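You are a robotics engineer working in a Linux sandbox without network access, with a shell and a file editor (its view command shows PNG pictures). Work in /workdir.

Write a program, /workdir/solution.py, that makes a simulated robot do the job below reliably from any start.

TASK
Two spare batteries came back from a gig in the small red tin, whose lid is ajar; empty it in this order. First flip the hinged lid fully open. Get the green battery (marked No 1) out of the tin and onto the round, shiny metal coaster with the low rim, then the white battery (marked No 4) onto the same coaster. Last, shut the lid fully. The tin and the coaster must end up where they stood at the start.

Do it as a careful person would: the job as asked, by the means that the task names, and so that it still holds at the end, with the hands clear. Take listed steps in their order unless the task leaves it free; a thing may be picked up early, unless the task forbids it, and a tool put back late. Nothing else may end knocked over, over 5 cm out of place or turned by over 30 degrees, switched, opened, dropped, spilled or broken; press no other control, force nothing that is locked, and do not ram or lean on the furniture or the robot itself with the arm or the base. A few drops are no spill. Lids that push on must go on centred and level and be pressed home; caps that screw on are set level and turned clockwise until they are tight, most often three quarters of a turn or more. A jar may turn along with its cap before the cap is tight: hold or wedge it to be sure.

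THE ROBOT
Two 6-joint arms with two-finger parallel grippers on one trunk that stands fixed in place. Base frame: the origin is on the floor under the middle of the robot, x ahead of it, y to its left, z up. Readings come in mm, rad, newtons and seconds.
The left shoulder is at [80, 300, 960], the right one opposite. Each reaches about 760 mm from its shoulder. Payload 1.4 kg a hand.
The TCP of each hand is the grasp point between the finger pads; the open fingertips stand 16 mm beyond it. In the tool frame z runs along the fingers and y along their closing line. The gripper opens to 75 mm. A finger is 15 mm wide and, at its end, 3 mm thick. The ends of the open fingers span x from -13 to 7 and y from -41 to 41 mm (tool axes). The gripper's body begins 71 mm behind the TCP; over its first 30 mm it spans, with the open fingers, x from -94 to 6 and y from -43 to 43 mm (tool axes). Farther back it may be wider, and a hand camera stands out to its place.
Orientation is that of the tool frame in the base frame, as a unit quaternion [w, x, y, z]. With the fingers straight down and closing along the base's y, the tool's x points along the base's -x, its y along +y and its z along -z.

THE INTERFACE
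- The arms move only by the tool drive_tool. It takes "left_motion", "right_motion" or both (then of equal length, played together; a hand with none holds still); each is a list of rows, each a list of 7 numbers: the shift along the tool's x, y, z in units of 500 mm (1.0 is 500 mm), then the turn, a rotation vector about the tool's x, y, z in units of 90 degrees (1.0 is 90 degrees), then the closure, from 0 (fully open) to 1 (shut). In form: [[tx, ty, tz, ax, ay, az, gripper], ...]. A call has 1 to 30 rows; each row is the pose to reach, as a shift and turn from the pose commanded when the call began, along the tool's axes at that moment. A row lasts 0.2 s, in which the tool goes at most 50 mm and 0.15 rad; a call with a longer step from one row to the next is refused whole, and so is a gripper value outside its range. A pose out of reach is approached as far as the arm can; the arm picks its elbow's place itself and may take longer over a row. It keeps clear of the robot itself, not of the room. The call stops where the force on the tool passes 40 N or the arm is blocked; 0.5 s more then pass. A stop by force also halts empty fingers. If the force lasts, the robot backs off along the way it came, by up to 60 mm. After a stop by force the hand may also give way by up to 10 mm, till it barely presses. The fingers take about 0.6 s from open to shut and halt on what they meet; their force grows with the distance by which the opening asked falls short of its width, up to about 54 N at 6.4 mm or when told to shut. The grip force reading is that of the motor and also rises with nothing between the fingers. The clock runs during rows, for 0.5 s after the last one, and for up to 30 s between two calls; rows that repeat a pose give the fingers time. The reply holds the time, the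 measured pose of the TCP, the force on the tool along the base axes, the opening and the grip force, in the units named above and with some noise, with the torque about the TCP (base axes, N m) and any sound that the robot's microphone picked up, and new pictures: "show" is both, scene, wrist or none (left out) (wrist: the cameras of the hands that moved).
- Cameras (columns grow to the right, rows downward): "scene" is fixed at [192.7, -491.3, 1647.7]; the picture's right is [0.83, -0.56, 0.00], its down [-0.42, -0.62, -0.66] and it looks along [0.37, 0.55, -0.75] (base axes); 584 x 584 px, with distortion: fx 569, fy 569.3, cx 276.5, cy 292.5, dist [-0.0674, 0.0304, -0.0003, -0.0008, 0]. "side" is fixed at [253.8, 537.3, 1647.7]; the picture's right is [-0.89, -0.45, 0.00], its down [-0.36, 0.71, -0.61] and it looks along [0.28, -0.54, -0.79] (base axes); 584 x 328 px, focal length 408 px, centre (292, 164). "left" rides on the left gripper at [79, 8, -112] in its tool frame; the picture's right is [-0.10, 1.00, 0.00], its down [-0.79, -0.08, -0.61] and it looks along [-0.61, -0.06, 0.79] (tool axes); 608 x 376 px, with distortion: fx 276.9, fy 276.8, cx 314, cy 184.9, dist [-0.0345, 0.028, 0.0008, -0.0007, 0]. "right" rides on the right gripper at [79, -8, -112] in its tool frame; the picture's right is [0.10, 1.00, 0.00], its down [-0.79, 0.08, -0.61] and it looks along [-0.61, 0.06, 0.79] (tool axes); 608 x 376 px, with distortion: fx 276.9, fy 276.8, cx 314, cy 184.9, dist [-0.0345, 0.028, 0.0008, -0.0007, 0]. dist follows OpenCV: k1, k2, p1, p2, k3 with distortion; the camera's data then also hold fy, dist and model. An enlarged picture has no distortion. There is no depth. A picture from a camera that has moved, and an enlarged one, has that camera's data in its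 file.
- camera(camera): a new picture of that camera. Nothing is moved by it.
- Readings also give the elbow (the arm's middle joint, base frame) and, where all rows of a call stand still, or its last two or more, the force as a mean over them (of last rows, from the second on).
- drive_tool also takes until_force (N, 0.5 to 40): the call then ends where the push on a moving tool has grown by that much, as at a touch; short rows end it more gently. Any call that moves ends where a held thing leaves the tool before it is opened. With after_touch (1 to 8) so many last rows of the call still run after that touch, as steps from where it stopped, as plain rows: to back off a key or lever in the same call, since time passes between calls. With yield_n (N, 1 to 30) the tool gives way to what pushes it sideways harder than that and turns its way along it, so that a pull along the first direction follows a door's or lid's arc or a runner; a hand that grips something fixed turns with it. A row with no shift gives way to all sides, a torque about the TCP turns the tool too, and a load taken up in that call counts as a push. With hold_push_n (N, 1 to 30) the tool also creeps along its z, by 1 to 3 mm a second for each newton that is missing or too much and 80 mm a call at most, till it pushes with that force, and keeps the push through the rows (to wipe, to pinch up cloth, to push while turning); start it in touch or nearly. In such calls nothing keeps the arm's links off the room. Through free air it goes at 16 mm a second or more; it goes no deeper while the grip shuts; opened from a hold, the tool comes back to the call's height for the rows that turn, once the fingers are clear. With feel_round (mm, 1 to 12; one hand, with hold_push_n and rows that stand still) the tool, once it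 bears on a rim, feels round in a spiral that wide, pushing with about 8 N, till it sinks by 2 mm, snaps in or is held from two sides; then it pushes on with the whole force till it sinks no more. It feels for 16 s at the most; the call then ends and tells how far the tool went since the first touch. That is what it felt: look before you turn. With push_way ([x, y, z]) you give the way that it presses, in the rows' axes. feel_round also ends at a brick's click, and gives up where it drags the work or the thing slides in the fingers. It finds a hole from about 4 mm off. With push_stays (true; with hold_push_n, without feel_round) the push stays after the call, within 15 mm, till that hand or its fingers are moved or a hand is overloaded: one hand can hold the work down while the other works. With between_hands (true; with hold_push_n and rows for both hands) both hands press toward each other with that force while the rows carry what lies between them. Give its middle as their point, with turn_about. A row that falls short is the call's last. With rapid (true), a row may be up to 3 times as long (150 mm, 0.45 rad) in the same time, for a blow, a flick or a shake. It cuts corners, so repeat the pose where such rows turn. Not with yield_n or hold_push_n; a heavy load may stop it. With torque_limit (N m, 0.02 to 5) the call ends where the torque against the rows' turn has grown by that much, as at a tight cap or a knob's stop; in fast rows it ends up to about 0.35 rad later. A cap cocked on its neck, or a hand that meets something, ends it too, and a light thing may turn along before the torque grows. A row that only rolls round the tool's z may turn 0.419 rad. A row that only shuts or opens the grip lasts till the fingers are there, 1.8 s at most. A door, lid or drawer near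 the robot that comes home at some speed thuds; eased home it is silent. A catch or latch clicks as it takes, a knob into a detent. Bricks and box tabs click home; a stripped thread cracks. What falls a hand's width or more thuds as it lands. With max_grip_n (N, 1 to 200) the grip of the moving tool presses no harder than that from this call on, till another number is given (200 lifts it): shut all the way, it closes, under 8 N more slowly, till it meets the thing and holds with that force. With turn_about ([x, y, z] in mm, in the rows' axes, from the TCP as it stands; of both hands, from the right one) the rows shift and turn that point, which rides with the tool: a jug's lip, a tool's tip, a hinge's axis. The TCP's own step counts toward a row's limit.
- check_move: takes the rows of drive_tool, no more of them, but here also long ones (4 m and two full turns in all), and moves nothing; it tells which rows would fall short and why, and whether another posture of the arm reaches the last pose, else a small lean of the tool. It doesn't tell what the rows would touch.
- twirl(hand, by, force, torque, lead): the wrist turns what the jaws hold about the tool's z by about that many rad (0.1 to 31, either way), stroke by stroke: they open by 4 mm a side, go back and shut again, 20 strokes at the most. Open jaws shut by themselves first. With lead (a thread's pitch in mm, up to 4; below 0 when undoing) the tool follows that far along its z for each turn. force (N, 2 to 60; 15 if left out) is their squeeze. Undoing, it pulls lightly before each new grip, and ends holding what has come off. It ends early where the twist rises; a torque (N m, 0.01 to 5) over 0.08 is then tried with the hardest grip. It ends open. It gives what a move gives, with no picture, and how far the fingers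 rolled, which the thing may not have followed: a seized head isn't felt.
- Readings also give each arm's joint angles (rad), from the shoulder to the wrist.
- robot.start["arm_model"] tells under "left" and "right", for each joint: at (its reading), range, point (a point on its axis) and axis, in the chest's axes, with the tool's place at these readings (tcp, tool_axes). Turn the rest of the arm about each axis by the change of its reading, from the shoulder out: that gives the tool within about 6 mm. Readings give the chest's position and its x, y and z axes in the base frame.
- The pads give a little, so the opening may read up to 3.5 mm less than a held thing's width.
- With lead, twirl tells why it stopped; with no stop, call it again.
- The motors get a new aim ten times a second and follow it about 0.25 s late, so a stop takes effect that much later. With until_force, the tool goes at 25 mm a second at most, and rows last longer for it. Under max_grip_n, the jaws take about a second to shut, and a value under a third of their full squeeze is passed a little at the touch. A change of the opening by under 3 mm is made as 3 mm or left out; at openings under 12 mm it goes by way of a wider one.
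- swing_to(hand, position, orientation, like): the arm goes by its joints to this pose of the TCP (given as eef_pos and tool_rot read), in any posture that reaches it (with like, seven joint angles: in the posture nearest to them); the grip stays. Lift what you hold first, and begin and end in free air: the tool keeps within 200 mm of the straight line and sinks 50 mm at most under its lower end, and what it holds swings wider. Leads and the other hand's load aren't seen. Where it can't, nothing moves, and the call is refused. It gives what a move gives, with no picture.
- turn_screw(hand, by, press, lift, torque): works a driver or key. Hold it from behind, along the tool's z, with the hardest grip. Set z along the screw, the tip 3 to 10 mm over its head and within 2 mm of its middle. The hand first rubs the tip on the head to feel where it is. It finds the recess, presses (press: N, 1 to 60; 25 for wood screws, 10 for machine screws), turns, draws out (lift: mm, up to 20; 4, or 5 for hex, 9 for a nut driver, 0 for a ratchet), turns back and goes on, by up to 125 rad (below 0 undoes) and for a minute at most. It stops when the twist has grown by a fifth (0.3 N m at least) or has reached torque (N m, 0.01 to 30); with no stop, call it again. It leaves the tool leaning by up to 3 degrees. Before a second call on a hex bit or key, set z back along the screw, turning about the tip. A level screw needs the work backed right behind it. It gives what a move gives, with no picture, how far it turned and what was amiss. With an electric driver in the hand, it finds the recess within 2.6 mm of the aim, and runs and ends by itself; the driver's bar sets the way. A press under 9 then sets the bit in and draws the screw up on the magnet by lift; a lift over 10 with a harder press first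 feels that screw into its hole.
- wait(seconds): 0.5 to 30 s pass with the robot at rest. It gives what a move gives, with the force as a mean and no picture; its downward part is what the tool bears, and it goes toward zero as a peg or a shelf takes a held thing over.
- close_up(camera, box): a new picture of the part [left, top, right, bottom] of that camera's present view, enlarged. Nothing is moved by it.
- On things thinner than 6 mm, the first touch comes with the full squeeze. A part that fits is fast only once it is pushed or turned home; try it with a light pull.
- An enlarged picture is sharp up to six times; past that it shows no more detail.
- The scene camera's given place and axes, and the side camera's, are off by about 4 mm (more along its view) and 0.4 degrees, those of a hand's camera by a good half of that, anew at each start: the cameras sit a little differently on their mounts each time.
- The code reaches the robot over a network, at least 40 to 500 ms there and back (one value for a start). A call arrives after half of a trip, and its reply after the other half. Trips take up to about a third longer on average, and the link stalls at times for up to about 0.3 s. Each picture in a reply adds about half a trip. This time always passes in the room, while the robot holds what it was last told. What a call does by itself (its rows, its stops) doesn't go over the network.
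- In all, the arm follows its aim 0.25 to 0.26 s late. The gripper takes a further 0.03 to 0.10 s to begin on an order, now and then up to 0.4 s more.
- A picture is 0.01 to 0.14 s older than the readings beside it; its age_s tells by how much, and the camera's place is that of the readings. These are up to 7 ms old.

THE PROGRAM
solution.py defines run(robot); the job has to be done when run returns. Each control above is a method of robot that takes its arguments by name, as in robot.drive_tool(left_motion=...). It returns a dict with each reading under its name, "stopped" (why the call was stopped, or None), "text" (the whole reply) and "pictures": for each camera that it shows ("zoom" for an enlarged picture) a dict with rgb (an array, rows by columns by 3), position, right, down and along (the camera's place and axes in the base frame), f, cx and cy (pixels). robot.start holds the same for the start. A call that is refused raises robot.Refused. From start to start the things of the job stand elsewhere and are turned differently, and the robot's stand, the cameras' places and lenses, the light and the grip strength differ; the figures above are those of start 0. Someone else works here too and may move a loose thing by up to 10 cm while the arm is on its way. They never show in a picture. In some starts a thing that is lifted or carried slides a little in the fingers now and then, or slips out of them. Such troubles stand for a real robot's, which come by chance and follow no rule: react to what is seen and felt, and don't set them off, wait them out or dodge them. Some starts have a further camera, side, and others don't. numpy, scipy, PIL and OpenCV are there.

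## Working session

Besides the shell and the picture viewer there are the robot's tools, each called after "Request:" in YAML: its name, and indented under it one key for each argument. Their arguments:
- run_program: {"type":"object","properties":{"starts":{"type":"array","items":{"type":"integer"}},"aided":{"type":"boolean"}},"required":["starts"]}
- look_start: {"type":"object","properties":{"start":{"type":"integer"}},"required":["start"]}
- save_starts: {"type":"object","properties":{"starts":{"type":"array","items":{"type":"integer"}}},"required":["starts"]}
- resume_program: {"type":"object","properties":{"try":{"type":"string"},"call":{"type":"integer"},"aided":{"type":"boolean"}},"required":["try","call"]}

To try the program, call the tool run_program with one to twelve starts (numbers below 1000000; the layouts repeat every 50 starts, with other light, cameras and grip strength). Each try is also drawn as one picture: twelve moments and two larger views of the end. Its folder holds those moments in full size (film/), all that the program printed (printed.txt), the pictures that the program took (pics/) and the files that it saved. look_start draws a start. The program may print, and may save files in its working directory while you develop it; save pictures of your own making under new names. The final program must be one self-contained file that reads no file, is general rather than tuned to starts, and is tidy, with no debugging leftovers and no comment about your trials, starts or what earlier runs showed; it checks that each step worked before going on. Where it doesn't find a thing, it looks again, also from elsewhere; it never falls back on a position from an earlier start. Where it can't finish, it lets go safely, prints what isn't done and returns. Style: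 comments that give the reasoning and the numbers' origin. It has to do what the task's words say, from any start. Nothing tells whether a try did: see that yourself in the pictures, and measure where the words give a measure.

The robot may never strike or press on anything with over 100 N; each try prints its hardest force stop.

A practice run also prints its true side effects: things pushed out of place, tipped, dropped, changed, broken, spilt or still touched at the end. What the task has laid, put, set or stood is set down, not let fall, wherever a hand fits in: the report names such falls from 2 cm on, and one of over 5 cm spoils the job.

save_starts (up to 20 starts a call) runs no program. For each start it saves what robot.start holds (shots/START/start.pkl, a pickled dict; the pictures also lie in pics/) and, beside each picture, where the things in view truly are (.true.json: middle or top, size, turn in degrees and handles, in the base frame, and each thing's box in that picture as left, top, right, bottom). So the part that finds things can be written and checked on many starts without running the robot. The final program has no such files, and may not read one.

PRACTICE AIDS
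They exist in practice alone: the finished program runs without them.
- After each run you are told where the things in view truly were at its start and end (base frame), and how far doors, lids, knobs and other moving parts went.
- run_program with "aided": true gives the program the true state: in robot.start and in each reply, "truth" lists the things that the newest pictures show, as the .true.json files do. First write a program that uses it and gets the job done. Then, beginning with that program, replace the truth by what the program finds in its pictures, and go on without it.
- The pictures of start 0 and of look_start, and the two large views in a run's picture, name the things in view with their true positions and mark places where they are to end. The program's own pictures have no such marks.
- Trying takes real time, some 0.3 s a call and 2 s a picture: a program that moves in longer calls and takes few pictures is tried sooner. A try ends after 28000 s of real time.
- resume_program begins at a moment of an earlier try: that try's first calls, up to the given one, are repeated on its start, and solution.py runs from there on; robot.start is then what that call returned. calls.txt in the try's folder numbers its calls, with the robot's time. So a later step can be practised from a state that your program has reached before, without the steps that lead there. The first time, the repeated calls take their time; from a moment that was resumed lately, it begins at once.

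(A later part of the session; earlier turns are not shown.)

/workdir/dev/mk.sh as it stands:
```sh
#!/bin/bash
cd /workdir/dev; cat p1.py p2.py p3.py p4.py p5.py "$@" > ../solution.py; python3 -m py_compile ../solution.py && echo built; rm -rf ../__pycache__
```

```bash
cd /workdir/dev; ./mk.sh; cp ../solution.py old/final_c.py; awk 'length>120' ../solution.py | wc -l; python3 -m pyflakes ../solution.py 2>&1 | head; diff old/final_b.py ../solution.py
```

```text
built
0
python3.13: No module named pyflakes
1178,1179c1178,1180
<     askew, along, across = grid(deg(np.arange(-48, 49, 8)), [0, -6, -12, -17, -26, -29, -32],
<                                 [0, -6, 6, -11, 11, -15, 15, -19, 19] if others else [-8, 8, -12, 12])
---
>     aside = np.array([0, 6, 11, 15, 19, 22] if others else [4, 8, 12])
>     askew, along, across = grid(deg(np.arange(-48, 49, 8)), [0, -6, -12, -17, -26, -29, -32, -35],
>                                 np.union1d(aside, -aside))
1191c1192,1193
<         cost += (12 - np.abs(across)) / 3 + np.where(across * askew > 0, np.inf, 0)
---
>         # Near the edge it is let go from a twisted hand, and may roll 25 mm further toward that side.
>         cost += np.abs(np.where(along < -20, 4, 12) - np.abs(across)) / 3 + np.where(across * askew > 0, np.inf, 0)
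1325a1328,1336
>     def come_to_rest(self):
>         """Near full stretch the elbow may hunt for 10 s after a new command, and the hand bobs by 3 mm with it."""
>         last = np.inf
>         for _ in range(15):
>             angles = np.array(self.robot.wait(seconds=0.5)[self.hand + "_joint angles"])
>             if np.abs(angles - last).max() < 0.005:     # they are read in steps of 0.002 rad
>                 return
>             last = angles
> 
1328a1340
>         self.come_to_rest()
```

Request:
run_program:
  starts: [738,739,742,743,747,762,798,751,785,776,752,794]

```text
start 738: the program ran to its end; ended at 271 s after 122 calls; force stops 0; side effects: none; picture: runs/070_start738/film.png
truly, at the start (base frame, mm): pick tin lid middle [521.0, 101.0, 971.0], turned to 29.4 degrees (shut 0.0, open 115.0); rechargeable battery middle [508.0, 111.0, 942.0], turned -90.0 degrees; metal coaster middle [451.0, -35.0, 937.0], turned -105.0 degrees; rechargeable battery middle [533.0, 90.0, 942.0], turned -90.0 degrees; desk up key middle [382.0, -546.0, 887.0], slid to -0.0 (shut 0.0, open 2.0); desk down key middle [382.0, -572.0, 887.0], slid to -0.0 (shut 0.0, open 2.0); clear key middle [520.0, 369.0, 946.0], slid to -0.0 (shut 0.0, open 2.0); keypad full stop key middle [520.0, 388.0, 946.0], slid to -0.0 (shut 0.0, open 2.0); pick tin middle [520.0, 100.0, 943.0], turned -40.0 degrees; keypad enter key middle [540.0, 369.0, 947.0], slid to -0.0 (shut 0.0, open 2.0); keypad zero key middle [520.0, 416.0, 946.0], slid to -0.0 (shut 0.0, open 2.0); keypad three key middle [540.0, 388.0, 947.0], slid to -0.0 (shut 0.0, open 2.0); keypad two key middle [540.0, 406.0, 947.0], slid to -0.0 (shut 0.0, open 2.0); keypad equals key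 middle [561.0, 369.0, 948.0], slid to -0.0 (shut 0.0, open 2.0); keypad six key middle [561.0, 388.0, 948.0], slid to -0.0 (shut 0.0, open 2.0); right arrow key middle [520.0, 449.0, 946.0], slid to -0.0 (shut 0.0, open 2.0)
truly, at the end (base frame, mm): pick tin lid middle [518.0, 97.0, 954.0], turned to -0.0 degrees (shut 0.0, open 115.0); rechargeable battery middle [444.0, -44.0, 948.0], turned -131.0 degrees; metal coaster middle [451.0, -35.0, 937.0], turned -105.0 degrees; rechargeable battery middle [464.0, -21.0, 948.0], turned -131.0 degrees; clear key middle [520.0, 369.0, 946.0], slid to -0.0 (shut 0.0, open 2.0); desk up key middle [382.0, -546.0, 887.0], slid to -0.0 (shut 0.0, open 2.0); keypad full stop key middle [520.0, 388.0, 946.0], slid to -0.0 (shut 0.0, open 2.0); keypad enter key middle [540.0, 369.0, 947.0], slid to -0.0 (shut 0.0, open 2.0); pick tin middle [520.0, 99.0, 943.0], turned -40.0 degrees; desk down key middle [382.0, -572.0, 887.0], slid to -0.0 (shut 0.0, open 2.0); keypad three key middle [540.0, 388.0, 947.0], slid to -0.0 (shut 0.0, open 2.0); keypad zero key middle [520.0, 416.0, 946.0], slid to -0.0 (shut 0.0, open 2.0); keypad equals key middle [561.0, 369.0, 948.0], slid to -0.0 (shut 0.0, open 2.0); keypad two key middle [540.0, 406.0, 947.0], slid to -0.0 (shut 0.0, open 2.0); keypad six key middle [561.0, 388.0, 948.0], slid to -0.0 (shut 0.0, open 2.0); sit key middle [382.0, -598.0, 887.0], slid to -0.0 (shut 0.0, open 2.0)
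truly, parts that move: pick tin lid turns from 0 (shut) to 115 (open) degrees: 29.4 at the start, -0 to 115 on the way, -0 at the end; desk up key slides from 0 (shut) to 2 (open) mm: -0 at the start, -0 to -0 on the way, -0 at the end; desk down key slides from 0 (shut) to 2 (open) mm: -0 at the start, -0 to -0 on the way, -0 at the end; clear key slides from 0 (shut) to 2 (open) mm: -0 at the start, -0 to -0 on the way, -0 at the end; keypad full stop key slides from 0 (shut) to 2 (open) mm: -0 at the start, -0 to -0 on the way, -0 at the end; keypad enter key slides from 0 (shut) to 2 (open) mm: -0 at the start, -0 to -0 on the way, -0 at the end; keypad zero key slides from 0 (shut) to 2 (open) mm: -0 at the start, -0 to -0 on the way, -0 at the end; keypad three key slides from 0 (shut) to 2 (open) mm: -0 at the start, -0 to -0 on the way, -0 at the end
Done: find the tin and the coaster
Done: open the lid
Done: lay the green battery on the coaster
Done: lay the white battery on the coaster
Done: shut the lid
Done: see that both batteries still lie on the coaster

start 739: the program ran to its end; ended at 290 s after 121 calls; force stops 0; side effects: none; picture: runs/070_start739/film.png
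truly, at the start (base frame, mm): pick tin lid middle [521.0, 101.0, 971.0], turned to 29.5 degrees (shut 0.0, open 115.0); rechargeable battery middle [508.0, 111.0, 942.0], turned -90.0 degrees; metal coaster middle [562.0, -45.0, 937.0], turned -29.0 degrees; rechargeable battery middle [533.0, 90.0, 942.0], turned -90.0 degrees; desk up key middle [382.0, -546.0, 887.0], slid to -0.0 (shut 0.0, open 2.0); pick tin middle [520.0, 100.0, 943.0], turned -40.0 degrees; keypad zero key middle [520.0, 416.0, 946.0], slid to -0.0 (shut 0.0, open 2.0); mouse pad middle [585.0, -301.0, 934.0], turned -90.0 degrees; keypad plus key middle [582.0, 369.0, 950.0], slid to -0.0 (shut 0.0, open 2.0); desk mat middle [582.0, 113.0, 932.0], turned -90.0 degrees; keypad minus key middle [603.0, 369.0, 951.0], slid to -0.0 (shut 0.0, open 2.0); right control key middle [520.0, 516.0, 946.0], slid to -0.0 (shut 0.0, open 2.0); mouse middle [650.0, -423.0, 958.0], turned -90.0 degrees; right shift key middle [540.0, 526.0, 947.0], slid to -0.0 (shut 0.0, open 2.0); menu key middle [520.0, 546.0, 946.0], slid to -0.0 (shut 0.0, open 2.0); enter key middle [561.0, 522.0, 948.0], slid to -0.0 (shut 0.0, open 2.0)
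truly, at the end (base frame, mm): pick tin lid middle [518.0, 97.0, 954.0], turned to -0.0 degrees (shut 0.0, open 115.0); rechargeable battery middle [553.0, -56.0, 948.0], turned -125.0 degrees; metal coaster middle [562.0, -45.0, 937.0], turned -29.0 degrees; rechargeable battery middle [573.0, -33.0, 948.0], turned -125.0 degrees; clear key middle [520.0, 369.0, 946.0], slid to -0.0 (shut 0.0, open 2.0); desk up key middle [382.0, -546.0, 887.0], slid to -0.0 (shut 0.0, open 2.0); keypad full stop key middle [520.0, 388.0, 946.0], slid to -0.0 (shut 0.0, open 2.0); keypad enter key middle [540.0, 369.0, 947.0], slid to -0.0 (shut 0.0, open 2.0); desk down key middle [382.0, -572.0, 887.0], slid to -0.0 (shut 0.0, open 2.0); pick tin middle [520.0, 100.0, 943.0], turned -40.0 degrees; keypad three key middle [540.0, 388.0, 947.0], slid to -0.0 (shut 0.0, open 2.0); keypad zero key middle [520.0, 416.0, 946.0], slid to -0.0 (shut 0.0, open 2.0); keypad equals key middle [561.0, 369.0, 948.0], slid to -0.0 (shut 0.0, open 2.0); keypad two key middle [540.0, 406.0, 947.0], slid to -0.0 (shut 0.0, open 2.0); sit key middle [382.0, -598.0, 887.0], slid to -0.0 (shut 0.0, open 2.0); keypad six key middle [561.0, 388.0, 948.0], slid to -0.0 (shut 0.0, open 2.0)
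truly, parts that move: pick tin lid turns from 0 (shut) to 115 (open) degrees: 29.5 at the start, -0 to 114.3 on the way, -0 at the end; desk up key slides from 0 (shut) to 2 (open) mm: -0 at the start, -0 to -0 on the way, -0 at the end; keypad zero key slides from 0 (shut) to 2 (open) mm: -0 at the start, -0 to -0 on the way, -0 at the end; keypad plus key slides from 0 (shut) to 2 (open) mm: -0 at the start, -0 to -0 on the way, -0 at the end; keypad minus key slides from 0 (shut) to 2 (open) mm: -0 at the start, -0 to -0 on the way, -0 at the end; right control key slides from 0 (shut) to 2 (open) mm: -0 at the start, -0 to -0 on the way, -0 at the end; right shift key slides from 0 (shut) to 2 (open) mm: -0 at the start, -0 to -0 on the way, -0 at the end; menu key slides from 0 (shut) to 2 (open) mm: -0 at the start, -0 to -0 on the way, -0 at the end
Done: find the tin and the coaster
Done: open the lid
Done: lay the green battery on the coaster
Done: lay the white battery on the coaster
Done: shut the lid
Done: see that both batteries still lie on the coaster

start 742: the program ran to its end; ended at 277 s after 127 calls; force stops 0; side effects: none; picture: runs/070_start742/film.png
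truly, at the start (base frame, mm): pick tin lid middle [521.0, 101.0, 971.0], turned to 29.6 degrees (shut 0.0, open 115.0); rechargeable battery middle [508.0, 110.0, 942.0], turned -90.0 degrees; metal coaster middle [550.0, -33.0, 937.0], turned -63.0 degrees; desk up key middle [382.0, -546.0, 887.0], slid to -0.0 (shut 0.0, open 2.0); desk down key middle [382.0, -572.0, 887.0], slid to -0.0 (shut 0.0, open 2.0); clear key middle [520.0, 369.0, 946.0], slid to -0.0 (shut 0.0, open 2.0); pick tin middle [520.0, 100.0, 943.0], turned -40.0 degrees; keypad full stop key middle [520.0, 388.0, 946.0], slid to -0.0 (shut 0.0, open 2.0); keypad enter key middle [540.0, 369.0, 947.0], slid to -0.0 (shut 0.0, open 2.0); keypad zero key middle [520.0, 416.0, 946.0], slid to -0.0 (shut 0.0, open 2.0); keypad three key middle [540.0, 388.0, 947.0], slid to -0.0 (shut 0.0, open 2.0); keypad two key middle [540.0, 406.0, 947.0], slid to -0.0 (shut 0.0, open 2.0); keypad equals key middle [561.0, 369.0, 948.0], slid to -0.0 (shut 0.0, open 2.0); mouse pad middle [585.0, -301.0, 934.0], turned -90.0 degrees; keypad six key middle [561.0, 388.0, 948.0], slid to -0.0 (shut 0.0, open 2.0); right arrow key middle [520.0, 449.0, 946.0], slid to -0.0 (shut 0.0, open 2.0)
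truly, at the end (base frame, mm): pick tin lid middle [517.0, 97.0, 954.0], turned to -0.0 degrees (shut 0.0, open 115.0); rechargeable battery middle [543.0, -43.0, 948.0], turned -124.0 degrees; metal coaster middle [550.0, -33.0, 937.0], turned -63.0 degrees; rechargeable battery middle [562.0, -20.0, 948.0], turned -124.0 degrees; desk up key middle [382.0, -546.0, 887.0], slid to -0.0 (shut 0.0, open 2.0); clear key middle [520.0, 369.0, 946.0], slid to -0.0 (shut 0.0, open 2.0); desk down key middle [382.0, -572.0, 887.0], slid to -0.0 (shut 0.0, open 2.0); keypad full stop key middle [520.0, 388.0, 946.0], slid to -0.0 (shut 0.0, open 2.0); pick tin middle [520.0, 100.0, 943.0], turned -40.0 degrees; keypad enter key middle [540.0, 369.0, 947.0], slid to -0.0 (shut 0.0, open 2.0); keypad three key middle [540.0, 388.0, 947.0], slid to -0.0 (shut 0.0, open 2.0); keypad zero key middle [520.0, 416.0, 946.0], slid to -0.0 (shut 0.0, open 2.0); sit key middle [382.0, -598.0, 887.0], slid to -0.0 (shut 0.0, open 2.0); keypad equals key middle [561.0, 369.0, 948.0], slid to -0.0 (shut 0.0, open 2.0); keypad two key middle [540.0, 406.0, 947.0], slid to -0.0 (shut 0.0, open 2.0); keypad six key middle [561.0, 388.0, 948.0], slid to -0.0 (shut 0.0, open 2.0)
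truly, parts that move: pick tin lid turns from 0 (shut) to 115 (open) degrees: 29.6 at the start, -0 to 114.9 on the way, -0 at the end; desk up key slides from 0 (shut) to 2 (open) mm: -0 at the start, -0 to -0 on the way, -0 at the end; desk down key slides from 0 (shut) to 2 (open) mm: -0 at the start, -0 to -0 on the way, -0 at the end; clear key slides from 0 (shut) to 2 (open) mm: -0 at the start, -0 to -0 on the way, -0 at the end; keypad full stop key slides from 0 (shut) to 2 (open) mm: -0 at the start, -0 to -0 on the way, -0 at the end; keypad enter key slides from 0 (shut) to 2 (open) mm: -0 at the start, -0 to -0 on the way, -0 at the end; keypad zero key slides from 0 (shut) to 2 (open) mm: -0 at the start, -0 to -0 on the way, -0 at the end; keypad three key slides from 0 (shut) to 2 (open) mm: -0 at the start, -0 to -0 on the way, -0 at the end
Done: find the tin and the coaster
Done: open the lid
Done: lay the green battery on the coaster
Done: lay the white battery on the coaster
Done: shut the lid
Done: see that both batteries still lie on the coaster

start 743: the program ran to its end; ended at 319 s after 134 calls; force stops 0; side effects: none; picture: runs/070_start743/film.png
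truly, at the start (base frame, mm): pick tin lid middle [521.0, 51.0, 971.0], turned to 29.6 degrees (shut 0.0, open 115.0); rechargeable battery middle [508.0, 60.0, 942.0], turned -90.0 degrees; metal coaster middle [538.0, -74.0, 937.0], turned 163.0 degrees; rechargeable battery middle [533.0, 40.0, 942.0], turned -90.0 degrees; keypad zero key middle [520.0, 366.0, 946.0], slid to -0.0 (shut 0.0, open 2.0); right arrow key middle [520.0, 399.0, 946.0], slid to -0.0 (shut 0.0, open 2.0); keypad full stop key middle [520.0, 338.0, 946.0], slid to -0.0 (shut 0.0, open 2.0); down arrow key middle [520.0, 418.0, 946.0], slid to -0.0 (shut 0.0, open 2.0); clear key middle [520.0, 319.0, 946.0], slid to -0.0 (shut 0.0, open 2.0); left arrow key middle [520.0, 436.0, 946.0], slid to -0.0 (shut 0.0, open 2.0); right control key middle [520.0, 466.0, 946.0], slid to -0.0 (shut 0.0, open 2.0); keypad one key middle [540.0, 375.0, 947.0], slid to -0.0 (shut 0.0, open 2.0); keypad two key middle [540.0, 356.0, 947.0], slid to -0.0 (shut 0.0, open 2.0); keypad three key middle [540.0, 338.0, 947.0], slid to -0.0 (shut 0.0, open 2.0); up arrow key middle [540.0, 418.0, 947.0], slid to -0.0 (shut 0.0, open 2.0); keypad enter key middle [540.0, 319.0, 947.0], slid to -0.0 (shut 0.0, open 2.0)
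truly, at the end (base frame, mm): pick tin lid middle [517.0, 47.0, 954.0], turned to -0.0 degrees (shut 0.0, open 115.0); rechargeable battery middle [542.0, -62.0, 948.0], turned -128.0 degrees; metal coaster middle [538.0, -74.0, 937.0], turned 163.0 degrees; rechargeable battery middle [525.0, -90.0, 948.0], turned -129.0 degrees; keypad zero key middle [520.0, 366.0, 946.0], slid to -0.0 (shut 0.0, open 2.0); right arrow key middle [520.0, 399.0, 946.0], slid to -0.0 (shut 0.0, open 2.0); keypad full stop key middle [520.0, 338.0, 946.0], slid to -0.0 (shut 0.0, open 2.0); down arrow key middle [520.0, 418.0, 946.0], slid to -0.0 (shut 0.0, open 2.0); clear key middle [520.0, 319.0, 946.0], slid to -0.0 (shut 0.0, open 2.0); left arrow key middle [520.0, 436.0, 946.0], slid to -0.0 (shut 0.0, open 2.0); keypad one key middle [540.0, 375.0, 947.0], slid to -0.0 (shut 0.0, open 2.0); right control key middle [520.0, 466.0, 946.0], slid to -0.0 (shut 0.0, open 2.0); keypad two key middle [540.0, 356.0, 947.0], slid to -0.0 (shut 0.0, open 2.0); keypad three key middle [540.0, 338.0, 947.0], slid to -0.0 (shut 0.0, open 2.0); up arrow key middle [540.0, 418.0, 947.0], slid to -0.0 (shut 0.0, open 2.0); keypad enter key middle [540.0, 319.0, 947.0], slid to -0.0 (shut 0.0, open 2.0)
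truly, parts that move: pick tin lid turns from 0 (shut) to 115 (open) degrees: 29.6 at the start, -0 to 114.3 on the way, -0 at the end; keypad zero key slides from 0 (shut) to 2 (open) mm: -0 at the start, -0 to -0 on the way, -0 at the end; right arrow key slides from 0 (shut) to 2 (open) mm: -0 at the start, -0 to -0 on the way, -0 at the end; keypad full stop key slides from 0 (shut) to 2 (open) mm: -0 at the start, -0 to -0 on the way, -0 at the end; down arrow key slides from 0 (shut) to 2 (open) mm: -0 at the start, -0 to -0 on the way, -0 at the end; clear key slides from 0 (shut) to 2 (open) mm: -0 at the start, -0 to -0 on the way, -0 at the end; left arrow key slides from 0 (shut) to 2 (open) mm: -0 at the start, -0 to -0 on the way, -0 at the end; right control key slides from 0 (shut) to 2 (open) mm: -0 at the start, -0 to -0 on the way, -0 at the end
Done: find the tin and the coaster
Done: open the lid
Trying again: the left arm stopped in row 9 (left hand): the held thing left the tool; the commanded pose is now the measured one
Done: lay the green battery on the coaster
Done: lay the white battery on the coaster
Done: shut the lid
Done: see that both batteries still lie on the coaster

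start 747: the program ran to its end; ended at 261 s after 119 calls; force stops 0; side effects: none; picture: runs/070_start747/film.png
truly, at the start (base frame, mm): pick tin lid middle [521.0, 101.0, 971.0], turned to 29.6 degrees (shut 0.0, open 115.0); rechargeable battery middle [508.0, 110.0, 942.0], turned -90.0 degrees; metal coaster middle [443.0, -38.0, 937.0], turned 120.0 degrees; rechargeable battery middle [533.0, 90.0, 942.0], turned -90.0 degrees; desk up key middle [382.0, -546.0, 887.0], slid to -0.0 (shut 0.0, open 2.0); desk down key middle [382.0, -572.0, 887.0], slid to -0.0 (shut 0.0, open 2.0); clear key middle [520.0, 369.0, 946.0], slid to -0.0 (shut 0.0, open 2.0); keypad full stop key middle [520.0, 388.0, 946.0], slid to -0.0 (shut 0.0, open 2.0); keypad zero key middle [520.0, 416.0, 946.0], slid to -0.0 (shut 0.0, open 2.0); right arrow key middle [520.0, 449.0, 946.0], slid to -0.0 (shut 0.0, open 2.0); down arrow key middle [520.0, 468.0, 946.0], slid to -0.0 (shut 0.0, open 2.0); keypad enter key middle [540.0, 369.0, 947.0], slid to -0.0 (shut 0.0, open 2.0); keypad three key middle [540.0, 388.0, 947.0], slid to -0.0 (shut 0.0, open 2.0); keypad two key middle [540.0, 406.0, 947.0], slid to -0.0 (shut 0.0, open 2.0); left arrow key middle [520.0, 486.0, 946.0], slid to -0.0 (shut 0.0, open 2.0); keypad one key middle [540.0, 425.0, 947.0], slid to -0.0 (shut 0.0, open 2.0)
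truly, at the end (base frame, mm): pick tin lid middle [517.0, 97.0, 954.0], turned to -0.0 degrees (shut 0.0, open 115.0); rechargeable battery middle [434.0, -48.0, 948.0], turned -132.0 degrees; metal coaster middle [443.0, -38.0, 937.0], turned 120.0 degrees; rechargeable battery middle [453.0, -28.0, 948.0], turned -131.0 degrees; clear key middle [520.0, 369.0, 946.0], slid to -0.0 (shut 0.0, open 2.0); keypad full stop key middle [520.0, 388.0, 946.0], slid to -0.0 (shut 0.0, open 2.0); keypad zero key middle [520.0, 416.0, 946.0], slid to -0.0 (shut 0.0, open 2.0); right arrow key middle [520.0, 449.0, 946.0], slid to -0.0 (shut 0.0, open 2.0); down arrow key middle [520.0, 468.0, 946.0], slid to -0.0 (shut 0.0, open 2.0); keypad enter key middle [540.0, 369.0, 947.0], slid to -0.0 (shut 0.0, open 2.0); keypad three key middle [540.0, 388.0, 947.0], slid to -0.0 (shut 0.0, open 2.0); desk up key middle [382.0, -546.0, 887.0], slid to -0.0 (shut 0.0, open 2.0); keypad two key middle [540.0, 406.0, 947.0], slid to -0.0 (shut 0.0, open 2.0); keypad one key middle [540.0, 425.0, 947.0], slid to -0.0 (shut 0.0, open 2.0); left arrow key middle [520.0, 486.0, 946.0], slid to -0.0 (shut 0.0, open 2.0); up arrow key middle [540.0, 468.0, 947.0], slid to -0.0 (shut 0.0, open 2.0)
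truly, parts that move: pick tin lid turns from 0 (shut) to 115 (open) degrees: 29.6 at the start, -0 to 113.6 on the way, -0 at the end; desk up key slides from 0 (shut) to 2 (open) mm: -0 at the start, -0 to -0 on the way, -0 at the end; desk down key slides from 0 (shut) to 2 (open) mm: -0 at the start, -0 to -0 on the way, -0 at the end; clear key slides from 0 (shut) to 2 (open) mm: -0 at the start, -0 to -0 on the way, -0 at the end; keypad full stop key slides from 0 (shut) to 2 (open) mm: -0 at the start, -0 to -0 on the way, -0 at the end; keypad zero key slides from 0 (shut) to 2 (open) mm: -0 at the start, -0 to -0 on the way, -0 at the end; right arrow key slides from 0 (shut) to 2 (open) mm: -0 at the start, -0 to -0 on the way, -0 at the end; down arrow key slides from 0 (shut) to 2 (open) mm: -0 at the start, -0 to -0 on the way, -0 at the end
Done: find the tin and the coaster
Done: open the lid
Done: lay the green battery on the coaster
Done: lay the white battery on the coaster
Done: shut the lid
Done: see that both batteries still lie on the coaster

start 762: the program ran to its end; ended at 353 s after 211 calls; force stops 0; side effects: none; picture: runs/070_start762/film.png
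truly, at the start (base frame, mm): pick tin lid middle [621.0, 101.0, 971.0], turned to 29.6 degrees (shut 0.0, open 115.0); rechargeable battery middle [608.0, 110.0, 942.0], turned -90.0 degrees; metal coaster middle [752.0, -3.0, 937.0], turned 90.0 degrees; rechargeable battery middle [633.0, 90.0, 942.0], turned -90.0 degrees; clear key middle [620.0, 369.0, 946.0], slid to -0.0 (shut 0.0, open 2.0); keypad full stop key middle [620.0, 388.0, 946.0], slid to -0.0 (shut 0.0, open 2.0); keypad zero key middle [620.0, 416.0, 946.0], slid to -0.0 (shut 0.0, open 2.0); keypad enter key middle [640.0, 369.0, 947.0], slid to -0.0 (shut 0.0, open 2.0); keypad three key middle [640.0, 388.0, 947.0], slid to -0.0 (shut 0.0, open 2.0); keypad two key middle [640.0, 406.0, 947.0], slid to -0.0 (shut 0.0, open 2.0); right arrow key middle [620.0, 449.0, 946.0], slid to -0.0 (shut 0.0, open 2.0); keypad equals key middle [661.0, 369.0, 948.0], slid to -0.0 (shut 0.0, open 2.0); keypad one key middle [640.0, 425.0, 947.0], slid to -0.0 (shut 0.0, open 2.0); keypad six key middle [661.0, 388.0, 948.0], slid to -0.0 (shut 0.0, open 2.0); down arrow key middle [620.0, 468.0, 946.0], slid to -0.0 (shut 0.0, open 2.0); keypad five key middle [661.0, 406.0, 948.0], slid to -0.0 (shut 0.0, open 2.0)
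truly, at the end (base frame, mm): pick tin lid middle [650.0, 136.0, 987.0], turned to 114.4 degrees (shut 0.0, open 115.0); rechargeable battery middle [717.0, -70.0, 940.0], turned -87.0 degrees; metal coaster middle [752.0, -3.0, 937.0], turned 90.0 degrees; rechargeable battery middle [633.0, 91.0, 942.0], turned -88.0 degrees; clear key middle [620.0, 369.0, 946.0], slid to -0.0 (shut 0.0, open 2.0); keypad full stop key middle [620.0, 388.0, 946.0], slid to -0.0 (shut 0.0, open 2.0); keypad enter key middle [640.0, 369.0, 947.0], slid to -0.0 (shut 0.0, open 2.0); keypad zero key middle [620.0, 416.0, 946.0], slid to -0.0 (shut 0.0, open 2.0); keypad three key middle [640.0, 388.0, 947.0], slid to -0.0 (shut 0.0, open 2.0); keypad equals key middle [661.0, 369.0, 948.0], slid to -0.0 (shut 0.0, open 2.0); right arrow key middle [620.0, 449.0, 946.0], slid to -0.0 (shut 0.0, open 2.0); keypad six key middle [661.0, 388.0, 948.0], slid to -0.0 (shut 0.0, open 2.0); down arrow key middle [620.0, 468.0, 946.0], slid to -0.0 (shut 0.0, open 2.0); keypad plus key middle [682.0, 369.0, 950.0], slid to -0.0 (shut 0.0, open 2.0); left arrow key middle [620.0, 486.0, 946.0], slid to -0.0 (shut 0.0, open 2.0); mouse pad middle [685.0, -301.0, 934.0], turned -90.0 degrees
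truly, parts that move: pick tin lid turns from 0 (shut) to 115 (open) degrees: 29.6 at the start, 29.6 to 114.4 on the way, 114.4 at the end; clear key slides from 0 (shut) to 2 (open) mm: -0 at the start, -0 to -0 on the way, -0 at the end; keypad full stop key slides from 0 (shut) to 2 (open) mm: -0 at the start, -0 to -0 on the way, -0 at the end; keypad zero key slides from 0 (shut) to 2 (open) mm: -0 at the start, -0 to -0 on the way, -0 at the end; keypad enter key slides from 0 (shut) to 2 (open) mm: -0 at the start, -0 to -0 on the way, -0 at the end; keypad three key slides from 0 (shut) to 2 (open) mm: -0 at the start, -0 to -0 on the way, -0 at the end; keypad two key slides from 0 (shut) to 2 (open) mm: -0 at the start, -0 to -0 on the way, -0 at the end; right arrow key slides from 0 (shut) to 2 (open) mm: -0 at the start, -0 to -0 on the way, -0 at the end
Done: find the tin and the coaster
Done: open the lid
Trying again: the right arm stopped in row 20 (right hand): the held thing left the tool; the commanded pose is now the measured one
Trying again: the green battery or the coaster is out of reach
Trying again: the green battery or the coaster is out of reach
Trying again: the green battery or the coaster is out of reach
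Trying again: the green battery or the coaster is out of reach
Trying again: the green battery or the coaster is out of reach
Trying again: the green battery or the coaster is out of reach
Trying again: the green battery or the coaster is out of reach
Trying again: the green battery or the coaster is out of reach
Trying again: the green battery or the coaster is out of reach
Trying again: the green battery or the coaster is out of reach
Trying again: the green battery or the coaster is out of reach
Trying again: the green battery or the coaster is out of reach
Trying again: the green battery or the coaster is out of reach
Trying again: the green battery or the coaster is out of reach
Trying again: the green battery or the coaster is out of reach
Trying again: the green battery or the coaster is out of reach
Trying again: the green battery or the coaster is out of reach
Trying again: the green battery or the coaster is out of reach
Stopped, as it went wrong too often. Not done: lay the green battery on the coaster; lay the white battery on the coaster; shut the lid; see that both batteries still lie on the coaster

start 798: the program ran to its end; ended at 523 s after 210 calls; force stops 0; side effects: none; picture: runs/070_start798/film.png
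truly, at the start (base frame, mm): pick tin lid middle [621.0, 101.0, 971.0], turned to 29.6 degrees (shut 0.0, open 115.0); rechargeable battery middle [608.0, 110.0, 942.0], turned -90.0 degrees; metal coaster middle [767.0, 9.0, 937.0], turned -101.0 degrees; rechargeable battery middle [633.0, 90.0, 942.0], turned -90.0 degrees; clear key middle [620.0, 369.0, 946.0], slid to -0.0 (shut 0.0, open 2.0); keypad full stop key middle [620.0, 388.0, 946.0], slid to -0.0 (shut 0.0, open 2.0); keypad zero key middle [620.0, 416.0, 946.0], slid to -0.0 (shut 0.0, open 2.0); keypad enter key middle [640.0, 369.0, 947.0], slid to -0.0 (shut 0.0, open 2.0); keypad three key middle [640.0, 388.0, 947.0], slid to -0.0 (shut 0.0, open 2.0); keypad two key middle [640.0, 406.0, 947.0], slid to -0.0 (shut 0.0, open 2.0); right arrow key middle [620.0, 449.0, 946.0], slid to -0.0 (shut 0.0, open 2.0); keypad equals key middle [661.0, 369.0, 948.0], slid to -0.0 (shut 0.0, open 2.0); keypad one key middle [640.0, 425.0, 947.0], slid to -0.0 (shut 0.0, open 2.0); down arrow key middle [620.0, 468.0, 946.0], slid to -0.0 (shut 0.0, open 2.0); keypad six key middle [661.0, 388.0, 948.0], slid to -0.0 (shut 0.0, open 2.0); mouse pad middle [685.0, -301.0, 934.0], turned -90.0 degrees
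truly, at the end (base frame, mm): pick tin lid middle [617.0, 97.0, 954.0], turned to -0.0 degrees (shut 0.0, open 115.0); rechargeable battery middle [763.0, -8.0, 948.0], turned -33.0 degrees; metal coaster middle [767.0, 9.0, 937.0], turned -101.0 degrees; rechargeable battery middle [748.0, 8.0, 948.0], turned -36.0 degrees; clear key middle [620.0, 369.0, 946.0], slid to -0.0 (shut 0.0, open 2.0); keypad full stop key middle [620.0, 388.0, 946.0], slid to -0.0 (shut 0.0, open 2.0); keypad enter key middle [640.0, 369.0, 947.0], slid to -0.0 (shut 0.0, open 2.0); keypad zero key middle [620.0, 416.0, 946.0], slid to -0.0 (shut 0.0, open 2.0); keypad three key middle [640.0, 388.0, 947.0], slid to -0.0 (shut 0.0, open 2.0); keypad two key middle [640.0, 406.0, 947.0], slid to -0.0 (shut 0.0, open 2.0); keypad equals key middle [661.0, 369.0, 948.0], slid to -0.0 (shut 0.0, open 2.0); right arrow key middle [620.0, 449.0, 946.0], slid to -0.0 (shut 0.0, open 2.0); keypad one key middle [640.0, 425.0, 947.0], slid to -0.0 (shut 0.0, open 2.0); keypad six key middle [661.0, 388.0, 948.0], slid to -0.0 (shut 0.0, open 2.0); down arrow key middle [620.0, 468.0, 946.0], slid to -0.0 (shut 0.0, open 2.0); keypad five key middle [661.0, 406.0, 948.0], slid to -0.0 (shut 0.0, open 2.0)
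truly, parts that move: pick tin lid turns from 0 (shut) to 115 (open) degrees: 29.6 at the start, -0 to 114.8 on the way, -0 at the end; clear key slides from 0 (shut) to 2 (open) mm: -0 at the start, -0 to -0 on the way, -0 at the end; keypad full stop key slides from 0 (shut) to 2 (open) mm: -0 at the start, -0 to -0 on the way, -0 at the end; keypad zero key slides from 0 (shut) to 2 (open) mm: -0 at the start, -0 to -0 on the way, -0 at the end; keypad enter key slides from 0 (shut) to 2 (open) mm: -0 at the start, -0 to -0 on the way, -0 at the end; keypad three key slides from 0 (shut) to 2 (open) mm: -0 at the start, -0 to -0 on the way, -0 at the end; keypad two key slides from 0 (shut) to 2 (open) mm: -0 at the start, -0 to -0 on the way, -0 at the end; right arrow key slides from 0 (shut) to 2 (open) mm: -0 at the start, -0 to -0 on the way, -0 at the end
Done: find the tin and the coaster
Done: open the lid
Done: lay the green battery on the coaster
Done: lay the white battery on the coaster
Done: shut the lid
Done: see that both batteries still lie on the coaster

start 751: the program ran to its end; ended at 437 s after 203 calls; force stops 0; side effects: none; picture: runs/070_start751/film.png
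truly, at the start (base frame, mm): pick tin lid middle [621.0, 101.0, 971.0], turned to 29.6 degrees (shut 0.0, open 115.0); rechargeable battery middle [608.0, 110.0, 942.0], turned -90.0 degrees; metal coaster middle [777.0, -55.0, 937.0], turned -169.0 degrees; rechargeable battery middle [633.0, 90.0, 942.0], turned -90.0 degrees; clear key middle [620.0, 369.0, 946.0], slid to -0.0 (shut 0.0, open 2.0); keypad full stop key middle [620.0, 388.0, 946.0], slid to -0.0 (shut 0.0, open 2.0); keypad zero key middle [620.0, 416.0, 946.0], slid to -0.0 (shut 0.0, open 2.0); keypad enter key middle [640.0, 369.0, 947.0], slid to -0.0 (shut 0.0, open 2.0); keypad three key middle [640.0, 388.0, 947.0], slid to -0.0 (shut 0.0, open 2.0); keypad two key middle [640.0, 406.0, 947.0], slid to -0.0 (shut 0.0, open 2.0); right arrow key middle [620.0, 449.0, 946.0], slid to -0.0 (shut 0.0, open 2.0); keypad one key middle [640.0, 425.0, 947.0], slid to -0.0 (shut 0.0, open 2.0); keypad equals key middle [661.0, 369.0, 948.0], slid to -0.0 (shut 0.0, open 2.0); down arrow key middle [620.0, 468.0, 946.0], slid to -0.0 (shut 0.0, open 2.0); keypad six key middle [661.0, 388.0, 948.0], slid to -0.0 (shut 0.0, open 2.0); mouse pad middle [685.0, -301.0, 934.0], turned -90.0 degrees
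truly, at the end (base frame, mm): pick tin lid middle [617.0, 97.0, 954.0], turned to -0.0 degrees (shut 0.0, open 115.0); rechargeable battery middle [778.0, -76.0, 948.0], turned -45.0 degrees; metal coaster middle [778.0, -55.0, 937.0], turned -169.0 degrees; rechargeable battery middle [761.0, -56.0, 948.0], turned -40.0 degrees; clear key middle [620.0, 369.0, 946.0], slid to -0.0 (shut 0.0, open 2.0); keypad full stop key middle [620.0, 388.0, 946.0], slid to -0.0 (shut 0.0, open 2.0); keypad enter key middle [640.0, 369.0, 947.0], slid to -0.0 (shut 0.0, open 2.0); keypad zero key middle [620.0, 416.0, 946.0], slid to -0.0 (shut 0.0, open 2.0); keypad three key middle [640.0, 388.0, 947.0], slid to -0.0 (shut 0.0, open 2.0); keypad two key middle [640.0, 406.0, 947.0], slid to -0.0 (shut 0.0, open 2.0); right arrow key middle [620.0, 449.0, 946.0], slid to -0.0 (shut 0.0, open 2.0); keypad equals key middle [661.0, 369.0, 948.0], slid to -0.0 (shut 0.0, open 2.0); keypad one key middle [640.0, 425.0, 947.0], slid to -0.0 (shut 0.0, open 2.0); keypad six key middle [661.0, 388.0, 948.0], slid to -0.0 (shut 0.0, open 2.0); down arrow key middle [620.0, 468.0, 946.0], slid to -0.0 (shut 0.0, open 2.0); keypad five key middle [661.0, 406.0, 948.0], slid to -0.0 (shut 0.0, open 2.0)
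truly, parts that move: pick tin lid turns from 0 (shut) to 115 (open) degrees: 29.6 at the start, -0 to 114.3 on the way, -0 at the end; clear key slides from 0 (shut) to 2 (open) mm: -0 at the start, -0 to -0 on the way, -0 at the end; keypad full stop key slides from 0 (shut) to 2 (open) mm: -0 at the start, -0 to -0 on the way, -0 at the end; keypad zero key slides from 0 (shut) to 2 (open) mm: -0 at the start, -0 to -0 on the way, -0 at the end; keypad enter key slides from 0 (shut) to 2 (open) mm: -0 at the start, -0 to -0 on the way, -0 at the end; keypad three key slides from 0 (shut) to 2 (open) mm: -0 at the start, -0 to -0 on the way, -0 at the end; keypad two key slides from 0 (shut) to 2 (open) mm: -0 at the start, -0 to -0 on the way, -0 at the end; right arrow key slides from 0 (shut) to 2 (open) mm: -0 at the start, -0 to -0 on the way, -0 at the end
Done: find the tin and the coaster
Done: open the lid
Done: lay the green battery on the coaster
Done: lay the white battery on the coaster
Done: shut the lid
Done: see that both batteries still lie on the coaster

start 785: the program ran to its end; ended at 454 s after 207 calls; force stops 0; side effects: none; picture: runs/070_start785/film.png
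truly, at the start (base frame, mm): pick tin lid middle [621.0, 101.0, 971.0], turned to 29.6 degrees (shut 0.0, open 115.0); rechargeable battery middle [608.0, 110.0, 942.0], turned -90.0 degrees; metal coaster middle [764.0, -7.0, 937.0], turned 118.0 degrees; rechargeable battery middle [633.0, 90.0, 942.0], turned -90.0 degrees; clear key middle [620.0, 369.0, 946.0], slid to -0.0 (shut 0.0, open 2.0); keypad full stop key middle [620.0, 388.0, 946.0], slid to -0.0 (shut 0.0, open 2.0); keypad zero key middle [620.0, 416.0, 946.0], slid to -0.0 (shut 0.0, open 2.0); keypad enter key middle [640.0, 369.0, 947.0], slid to -0.0 (shut 0.0, open 2.0); keypad three key middle [640.0, 388.0, 947.0], slid to -0.0 (shut 0.0, open 2.0); keypad two key middle [640.0, 406.0, 947.0], slid to -0.0 (shut 0.0, open 2.0); right arrow key middle [620.0, 449.0, 946.0], slid to -0.0 (shut 0.0, open 2.0); keypad equals key middle [661.0, 369.0, 948.0], slid to -0.0 (shut 0.0, open 2.0); keypad one key middle [640.0, 425.0, 947.0], slid to -0.0 (shut 0.0, open 2.0); down arrow key middle [620.0, 468.0, 946.0], slid to -0.0 (shut 0.0, open 2.0); keypad six key middle [661.0, 388.0, 948.0], slid to -0.0 (shut 0.0, open 2.0); mouse pad middle [685.0, -301.0, 934.0], turned -90.0 degrees
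truly, at the end (base frame, mm): pick tin lid middle [617.0, 97.0, 954.0], turned to -0.0 degrees (shut 0.0, open 115.0); rechargeable battery middle [768.0, -48.0, 948.0], turned 145.0 degrees; metal coaster middle [764.0, -7.0, 937.0], turned 118.0 degrees; rechargeable battery middle [750.0, -13.0, 948.0], turned -34.0 degrees; clear key middle [620.0, 369.0, 946.0], slid to -0.0 (shut 0.0, open 2.0); keypad full stop key middle [620.0, 388.0, 946.0], slid to -0.0 (shut 0.0, open 2.0); keypad enter key middle [640.0, 369.0, 947.0], slid to -0.0 (shut 0.0, open 2.0); keypad zero key middle [620.0, 416.0, 946.0], slid to -0.0 (shut 0.0, open 2.0); keypad three key middle [640.0, 388.0, 947.0], slid to -0.0 (shut 0.0, open 2.0); keypad two key middle [640.0, 406.0, 947.0], slid to -0.0 (shut 0.0, open 2.0); keypad equals key middle [661.0, 369.0, 948.0], slid to -0.0 (shut 0.0, open 2.0); right arrow key middle [620.0, 449.0, 946.0], slid to -0.0 (shut 0.0, open 2.0); keypad one key middle [640.0, 425.0, 947.0], slid to -0.0 (shut 0.0, open 2.0); keypad six key middle [661.0, 388.0, 948.0], slid to -0.0 (shut 0.0, open 2.0); down arrow key middle [620.0, 468.0, 946.0], slid to -0.0 (shut 0.0, open 2.0); keypad five key middle [661.0, 406.0, 948.0], slid to -0.0 (shut 0.0, open 2.0)
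truly, parts that move: pick tin lid turns from 0 (shut) to 115 (open) degrees: 29.6 at the start, -0 to 115 on the way, -0 at the end; clear key slides from 0 (shut) to 2 (open) mm: -0 at the start, -0 to -0 on the way, -0 at the end; keypad full stop key slides from 0 (shut) to 2 (open) mm: -0 at the start, -0 to -0 on the way, -0 at the end; keypad zero key slides from 0 (shut) to 2 (open) mm: -0 at the start, -0 to -0 on the way, -0 at the end; keypad enter key slides from 0 (shut) to 2 (open) mm: -0 at the start, -0 to -0 on the way, -0 at the end; keypad three key slides from 0 (shut) to 2 (open) mm: -0 at the start, -0 to -0 on the way, -0 at the end; keypad two key slides from 0 (shut) to 2 (open) mm: -0 at the start, -0 to -0 on the way, -0 at the end; right arrow key slides from 0 (shut) to 2 (open) mm: -0 at the start, -0 to -0 on the way, -0 at the end
Done: find the tin and the coaster
Done: open the lid
Done: lay the green battery on the coaster
Done: lay the white battery on the coaster
Done: shut the lid
Done: see that both batteries still lie on the coaster

start 776: the program ran to its end; ended at 492 s after 197 calls; force stops 0; side effects: none; picture: runs/070_start776/film.png
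truly, at the start (base frame, mm): pick tin lid middle [621.0, 1.0, 971.0], turned to 29.6 degrees (shut 0.0, open 115.0); rechargeable battery middle [608.0, 10.0, 942.0], turned -90.0 degrees; metal coaster middle [780.0, -130.0, 937.0], turned -59.0 degrees; rechargeable battery middle [633.0, -10.0, 942.0], turned -90.0 degrees; keypad full stop key middle [620.0, 288.0, 946.0], slid to -0.0 (shut 0.0, open 2.0); keypad zero key middle [620.0, 316.0, 946.0], slid to -0.0 (shut 0.0, open 2.0); right arrow key middle [620.0, 349.0, 946.0], slid to -0.0 (shut 0.0, open 2.0); down arrow key middle [620.0, 368.0, 946.0], slid to -0.0 (shut 0.0, open 2.0); left arrow key middle [620.0, 386.0, 946.0], slid to -0.0 (shut 0.0, open 2.0); keypad two key middle [640.0, 306.0, 947.0], slid to -0.0 (shut 0.0, open 2.0); keypad three key middle [640.0, 288.0, 947.0], slid to -0.0 (shut 0.0, open 2.0); keypad one key middle [640.0, 325.0, 947.0], slid to -0.0 (shut 0.0, open 2.0); keypad enter key middle [640.0, 269.0, 947.0], slid to -0.0 (shut 0.0, open 2.0); right control key middle [620.0, 416.0, 946.0], slid to -0.0 (shut 0.0, open 2.0); up arrow key middle [640.0, 368.0, 947.0], slid to -0.0 (shut 0.0, open 2.0); keypad five key middle [661.0, 306.0, 948.0], slid to -0.0 (shut 0.0, open 2.0)
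truly, at the end (base frame, mm): pick tin lid middle [617.0, -4.0, 954.0], turned to -0.0 degrees (shut 0.0, open 115.0); rechargeable battery middle [782.0, -154.0, 948.0], turned -45.0 degrees; metal coaster middle [780.0, -130.0, 937.0], turned -59.0 degrees; rechargeable battery middle [762.0, -127.0, 948.0], turned -45.0 degrees; keypad full stop key middle [620.0, 288.0, 946.0], slid to -0.0 (shut 0.0, open 2.0); keypad zero key middle [620.0, 316.0, 946.0], slid to -0.0 (shut 0.0, open 2.0); clear key middle [620.0, 269.0, 946.0], slid to -0.0 (shut 0.0, open 2.0); right arrow key middle [620.0, 349.0, 946.0], slid to -0.0 (shut 0.0, open 2.0); down arrow key middle [620.0, 368.0, 946.0], slid to -0.0 (shut 0.0, open 2.0); left arrow key middle [620.0, 386.0, 946.0], slid to -0.0 (shut 0.0, open 2.0); keypad two key middle [640.0, 306.0, 947.0], slid to -0.0 (shut 0.0, open 2.0); keypad three key middle [640.0, 288.0, 947.0], slid to -0.0 (shut 0.0, open 2.0); keypad one key middle [640.0, 325.0, 947.0], slid to -0.0 (shut 0.0, open 2.0); keypad enter key middle [640.0, 269.0, 947.0], slid to -0.0 (shut 0.0, open 2.0); up arrow key middle [640.0, 368.0, 947.0], slid to -0.0 (shut 0.0, open 2.0); right control key middle [620.0, 416.0, 946.0], slid to -0.0 (shut 0.0, open 2.0)
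truly, parts that move: pick tin lid turns from 0 (shut) to 115 (open) degrees: 29.6 at the start, -0 to 115 on the way, -0 at the end; keypad full stop key slides from 0 (shut) to 2 (open) mm: -0 at the start, -0 to -0 on the way, -0 at the end; keypad zero key slides from 0 (shut) to 2 (open) mm: -0 at the start, -0 to -0 on the way, -0 at the end; right arrow key slides from 0 (shut) to 2 (open) mm: -0 at the start, -0 to -0 on the way, -0 at the end; down arrow key slides from 0 (shut) to 2 (open) mm: -0 at the start, -0 to -0 on the way, -0 at the end; left arrow key slides from 0 (shut) to 2 (open) mm: -0 at the start, -0 to -0 on the way, -0 at the end; keypad two key slides from 0 (shut) to 2 (open) mm: -0 at the start, -0 to -0 on the way, -0 at the end; keypad three key slides from 0 (shut) to 2 (open) mm: -0 at the start, -0 to -0 on the way, -0 at the end
Done: find the tin and the coaster
Done: open the lid
Done: lay the green battery on the coaster
Done: lay the white battery on the coaster
Done: shut the lid
Done: see that both batteries still lie on the coaster

start 752: the program ran to its end; ended at 479 s after 232 calls; force stops 0; side effects: none; picture: runs/070_start752/film.png
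truly, at the start (base frame, mm): pick tin lid middle [621.0, 101.0, 971.0], turned to 29.6 degrees (shut 0.0, open 115.0); rechargeable battery middle [608.0, 110.0, 942.0], turned -90.0 degrees; metal coaster middle [760.0, -3.0, 937.0], turned 48.0 degrees; rechargeable battery middle [633.0, 89.0, 942.0], turned -90.0 degrees; clear key middle [620.0, 369.0, 946.0], slid to -0.0 (shut 0.0, open 2.0); keypad full stop key middle [620.0, 388.0, 946.0], slid to -0.0 (shut 0.0, open 2.0); keypad zero key middle [620.0, 416.0, 946.0], slid to -0.0 (shut 0.0, open 2.0); keypad enter key middle [640.0, 369.0, 947.0], slid to -0.0 (shut 0.0, open 2.0); keypad three key middle [640.0, 388.0, 947.0], slid to -0.0 (shut 0.0, open 2.0); keypad two key middle [640.0, 406.0, 947.0], slid to -0.0 (shut 0.0, open 2.0); right arrow key middle [620.0, 449.0, 946.0], slid to -0.0 (shut 0.0, open 2.0); keypad equals key middle [661.0, 369.0, 948.0], slid to -0.0 (shut 0.0, open 2.0); keypad one key middle [640.0, 425.0, 947.0], slid to -0.0 (shut 0.0, open 2.0); keypad six key middle [661.0, 388.0, 948.0], slid to -0.0 (shut 0.0, open 2.0); down arrow key middle [620.0, 468.0, 946.0], slid to -0.0 (shut 0.0, open 2.0); keypad five key middle [661.0, 406.0, 948.0], slid to -0.0 (shut 0.0, open 2.0)
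truly, at the end (base frame, mm): pick tin lid middle [650.0, 136.0, 986.0], turned to 115.0 degrees (shut 0.0, open 115.0); rechargeable battery middle [771.0, -61.0, 940.0], turned 69.0 degrees; metal coaster middle [760.0, -3.0, 937.0], turned 48.0 degrees; rechargeable battery middle [633.0, 89.0, 942.0], turned -90.0 degrees; clear key middle [620.0, 369.0, 946.0], slid to -0.0 (shut 0.0, open 2.0); keypad full stop key middle [620.0, 388.0, 946.0], slid to -0.0 (shut 0.0, open 2.0); keypad enter key middle [640.0, 369.0, 947.0], slid to -0.0 (shut 0.0, open 2.0); keypad zero key middle [620.0, 416.0, 946.0], slid to -0.0 (shut 0.0, open 2.0); keypad three key middle [640.0, 388.0, 947.0], slid to -0.0 (shut 0.0, open 2.0); keypad two key middle [640.0, 406.0, 947.0], slid to -0.0 (shut 0.0, open 2.0); keypad equals key middle [661.0, 369.0, 948.0], slid to -0.0 (shut 0.0, open 2.0); right arrow key middle [620.0, 449.0, 946.0], slid to -0.0 (shut 0.0, open 2.0); keypad one key middle [640.0, 425.0, 947.0], slid to -0.0 (shut 0.0, open 2.0); keypad six key middle [661.0, 388.0, 948.0], slid to -0.0 (shut 0.0, open 2.0); down arrow key middle [620.0, 468.0, 946.0], slid to -0.0 (shut 0.0, open 2.0); keypad five key middle [661.0, 406.0, 948.0], slid to -0.0 (shut 0.0, open 2.0)
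truly, parts that move: pick tin lid turns from 0 (shut) to 115 (open) degrees: 29.6 at the start, 29.6 to 115 on the way, 115 at the end; clear key slides from 0 (shut) to 2 (open) mm: -0 at the start, -0 to -0 on the way, -0 at the end; keypad full stop key slides from 0 (shut) to 2 (open) mm: -0 at the start, -0 to -0 on the way, -0 at the end; keypad zero key slides from 0 (shut) to 2 (open) mm: -0 at the start, -0 to -0 on the way, -0 at the end; keypad enter key slides from 0 (shut) to 2 (open) mm: -0 at the start, -0 to -0 on the way, -0 at the end; keypad three key slides from 0 (shut) to 2 (open) mm: -0 at the start, -0 to -0 on the way, -0 at the end; keypad two key slides from 0 (shut) to 2 (open) mm: -0 at the start, -0 to -0 on the way, -0 at the end; right arrow key slides from 0 (shut) to 2 (open) mm: -0 at the start, -0 to -0 on the way, -0 at the end
Done: find the tin and the coaster
Done: open the lid
Trying again: the green battery or the coaster is out of reach
Trying again: the green battery or the coaster is out of reach
Trying again: the green battery or the coaster is out of reach
Trying again: the green battery or the coaster is out of reach
Trying again: the green battery or the coaster is out of reach
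Trying again: the green battery or the coaster is out of reach
Trying again: the green battery or the coaster is out of reach
Trying again: the green battery or the coaster is out of reach
Trying again: the green battery or the coaster is out of reach
Trying again: the green battery or the coaster is out of reach
Trying again: the green battery or the coaster is out of reach
Trying again: the green battery or the coaster is out of reach
Trying again: the green battery or the coaster is out of reach
Trying again: the green battery or the coaster is out of reach
Trying again: the green battery or the coaster is out of reach
Trying again: the green battery or the coaster is out of reach
Trying again: the green battery or the coaster is out of reach
Trying again: the green battery or the coaster is out of reach
Stopped, as it went wrong too often. Not done: lay the green battery on the coaster; lay the white battery on the coaster; shut the lid; see that both batteries still lie on the coaster

start 794: the program ran to its end; ended at 434 s after 202 calls; force stops 0; side effects: none; picture: runs/070_start794/film.png
truly, at the start (base frame, mm): pick tin lid middle [571.0, 101.0, 971.0], turned to 29.6 degrees (shut 0.0, open 115.0); rechargeable battery middle [558.0, 110.0, 942.0], turned -90.0 degrees; metal coaster middle [734.0, -53.0, 937.0], turned 117.0 degrees; rechargeable battery middle [583.0, 90.0, 942.0], turned -90.0 degrees; clear key middle [570.0, 369.0, 946.0], slid to -0.0 (shut 0.0, open 2.0); keypad full stop key middle [570.0, 388.0, 946.0], slid to -0.0 (shut 0.0, open 2.0); keypad zero key middle [570.0, 416.0, 946.0], slid to -0.0 (shut 0.0, open 2.0); keypad enter key middle [590.0, 369.0, 947.0], slid to -0.0 (shut 0.0, open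 2.0); keypad three key middle [590.0, 388.0, 947.0], slid to -0.0 (shut 0.0, open 2.0); right arrow key middle [570.0, 449.0, 946.0], slid to -0.0 (shut 0.0, open 2.0); keypad two key middle [590.0, 406.0, 947.0], slid to -0.0 (shut 0.0, open 2.0); keypad one key middle [590.0, 425.0, 947.0], slid to -0.0 (shut 0.0, open 2.0); down arrow key middle [570.0, 468.0, 946.0], slid to -0.0 (shut 0.0, open 2.0); keypad equals key middle [611.0, 369.0, 948.0], slid to -0.0 (shut 0.0, open 2.0); keypad six key middle [611.0, 388.0, 948.0], slid to -0.0 (shut 0.0, open 2.0); left arrow key middle [570.0, 486.0, 946.0], slid to -0.0 (shut 0.0, open 2.0)
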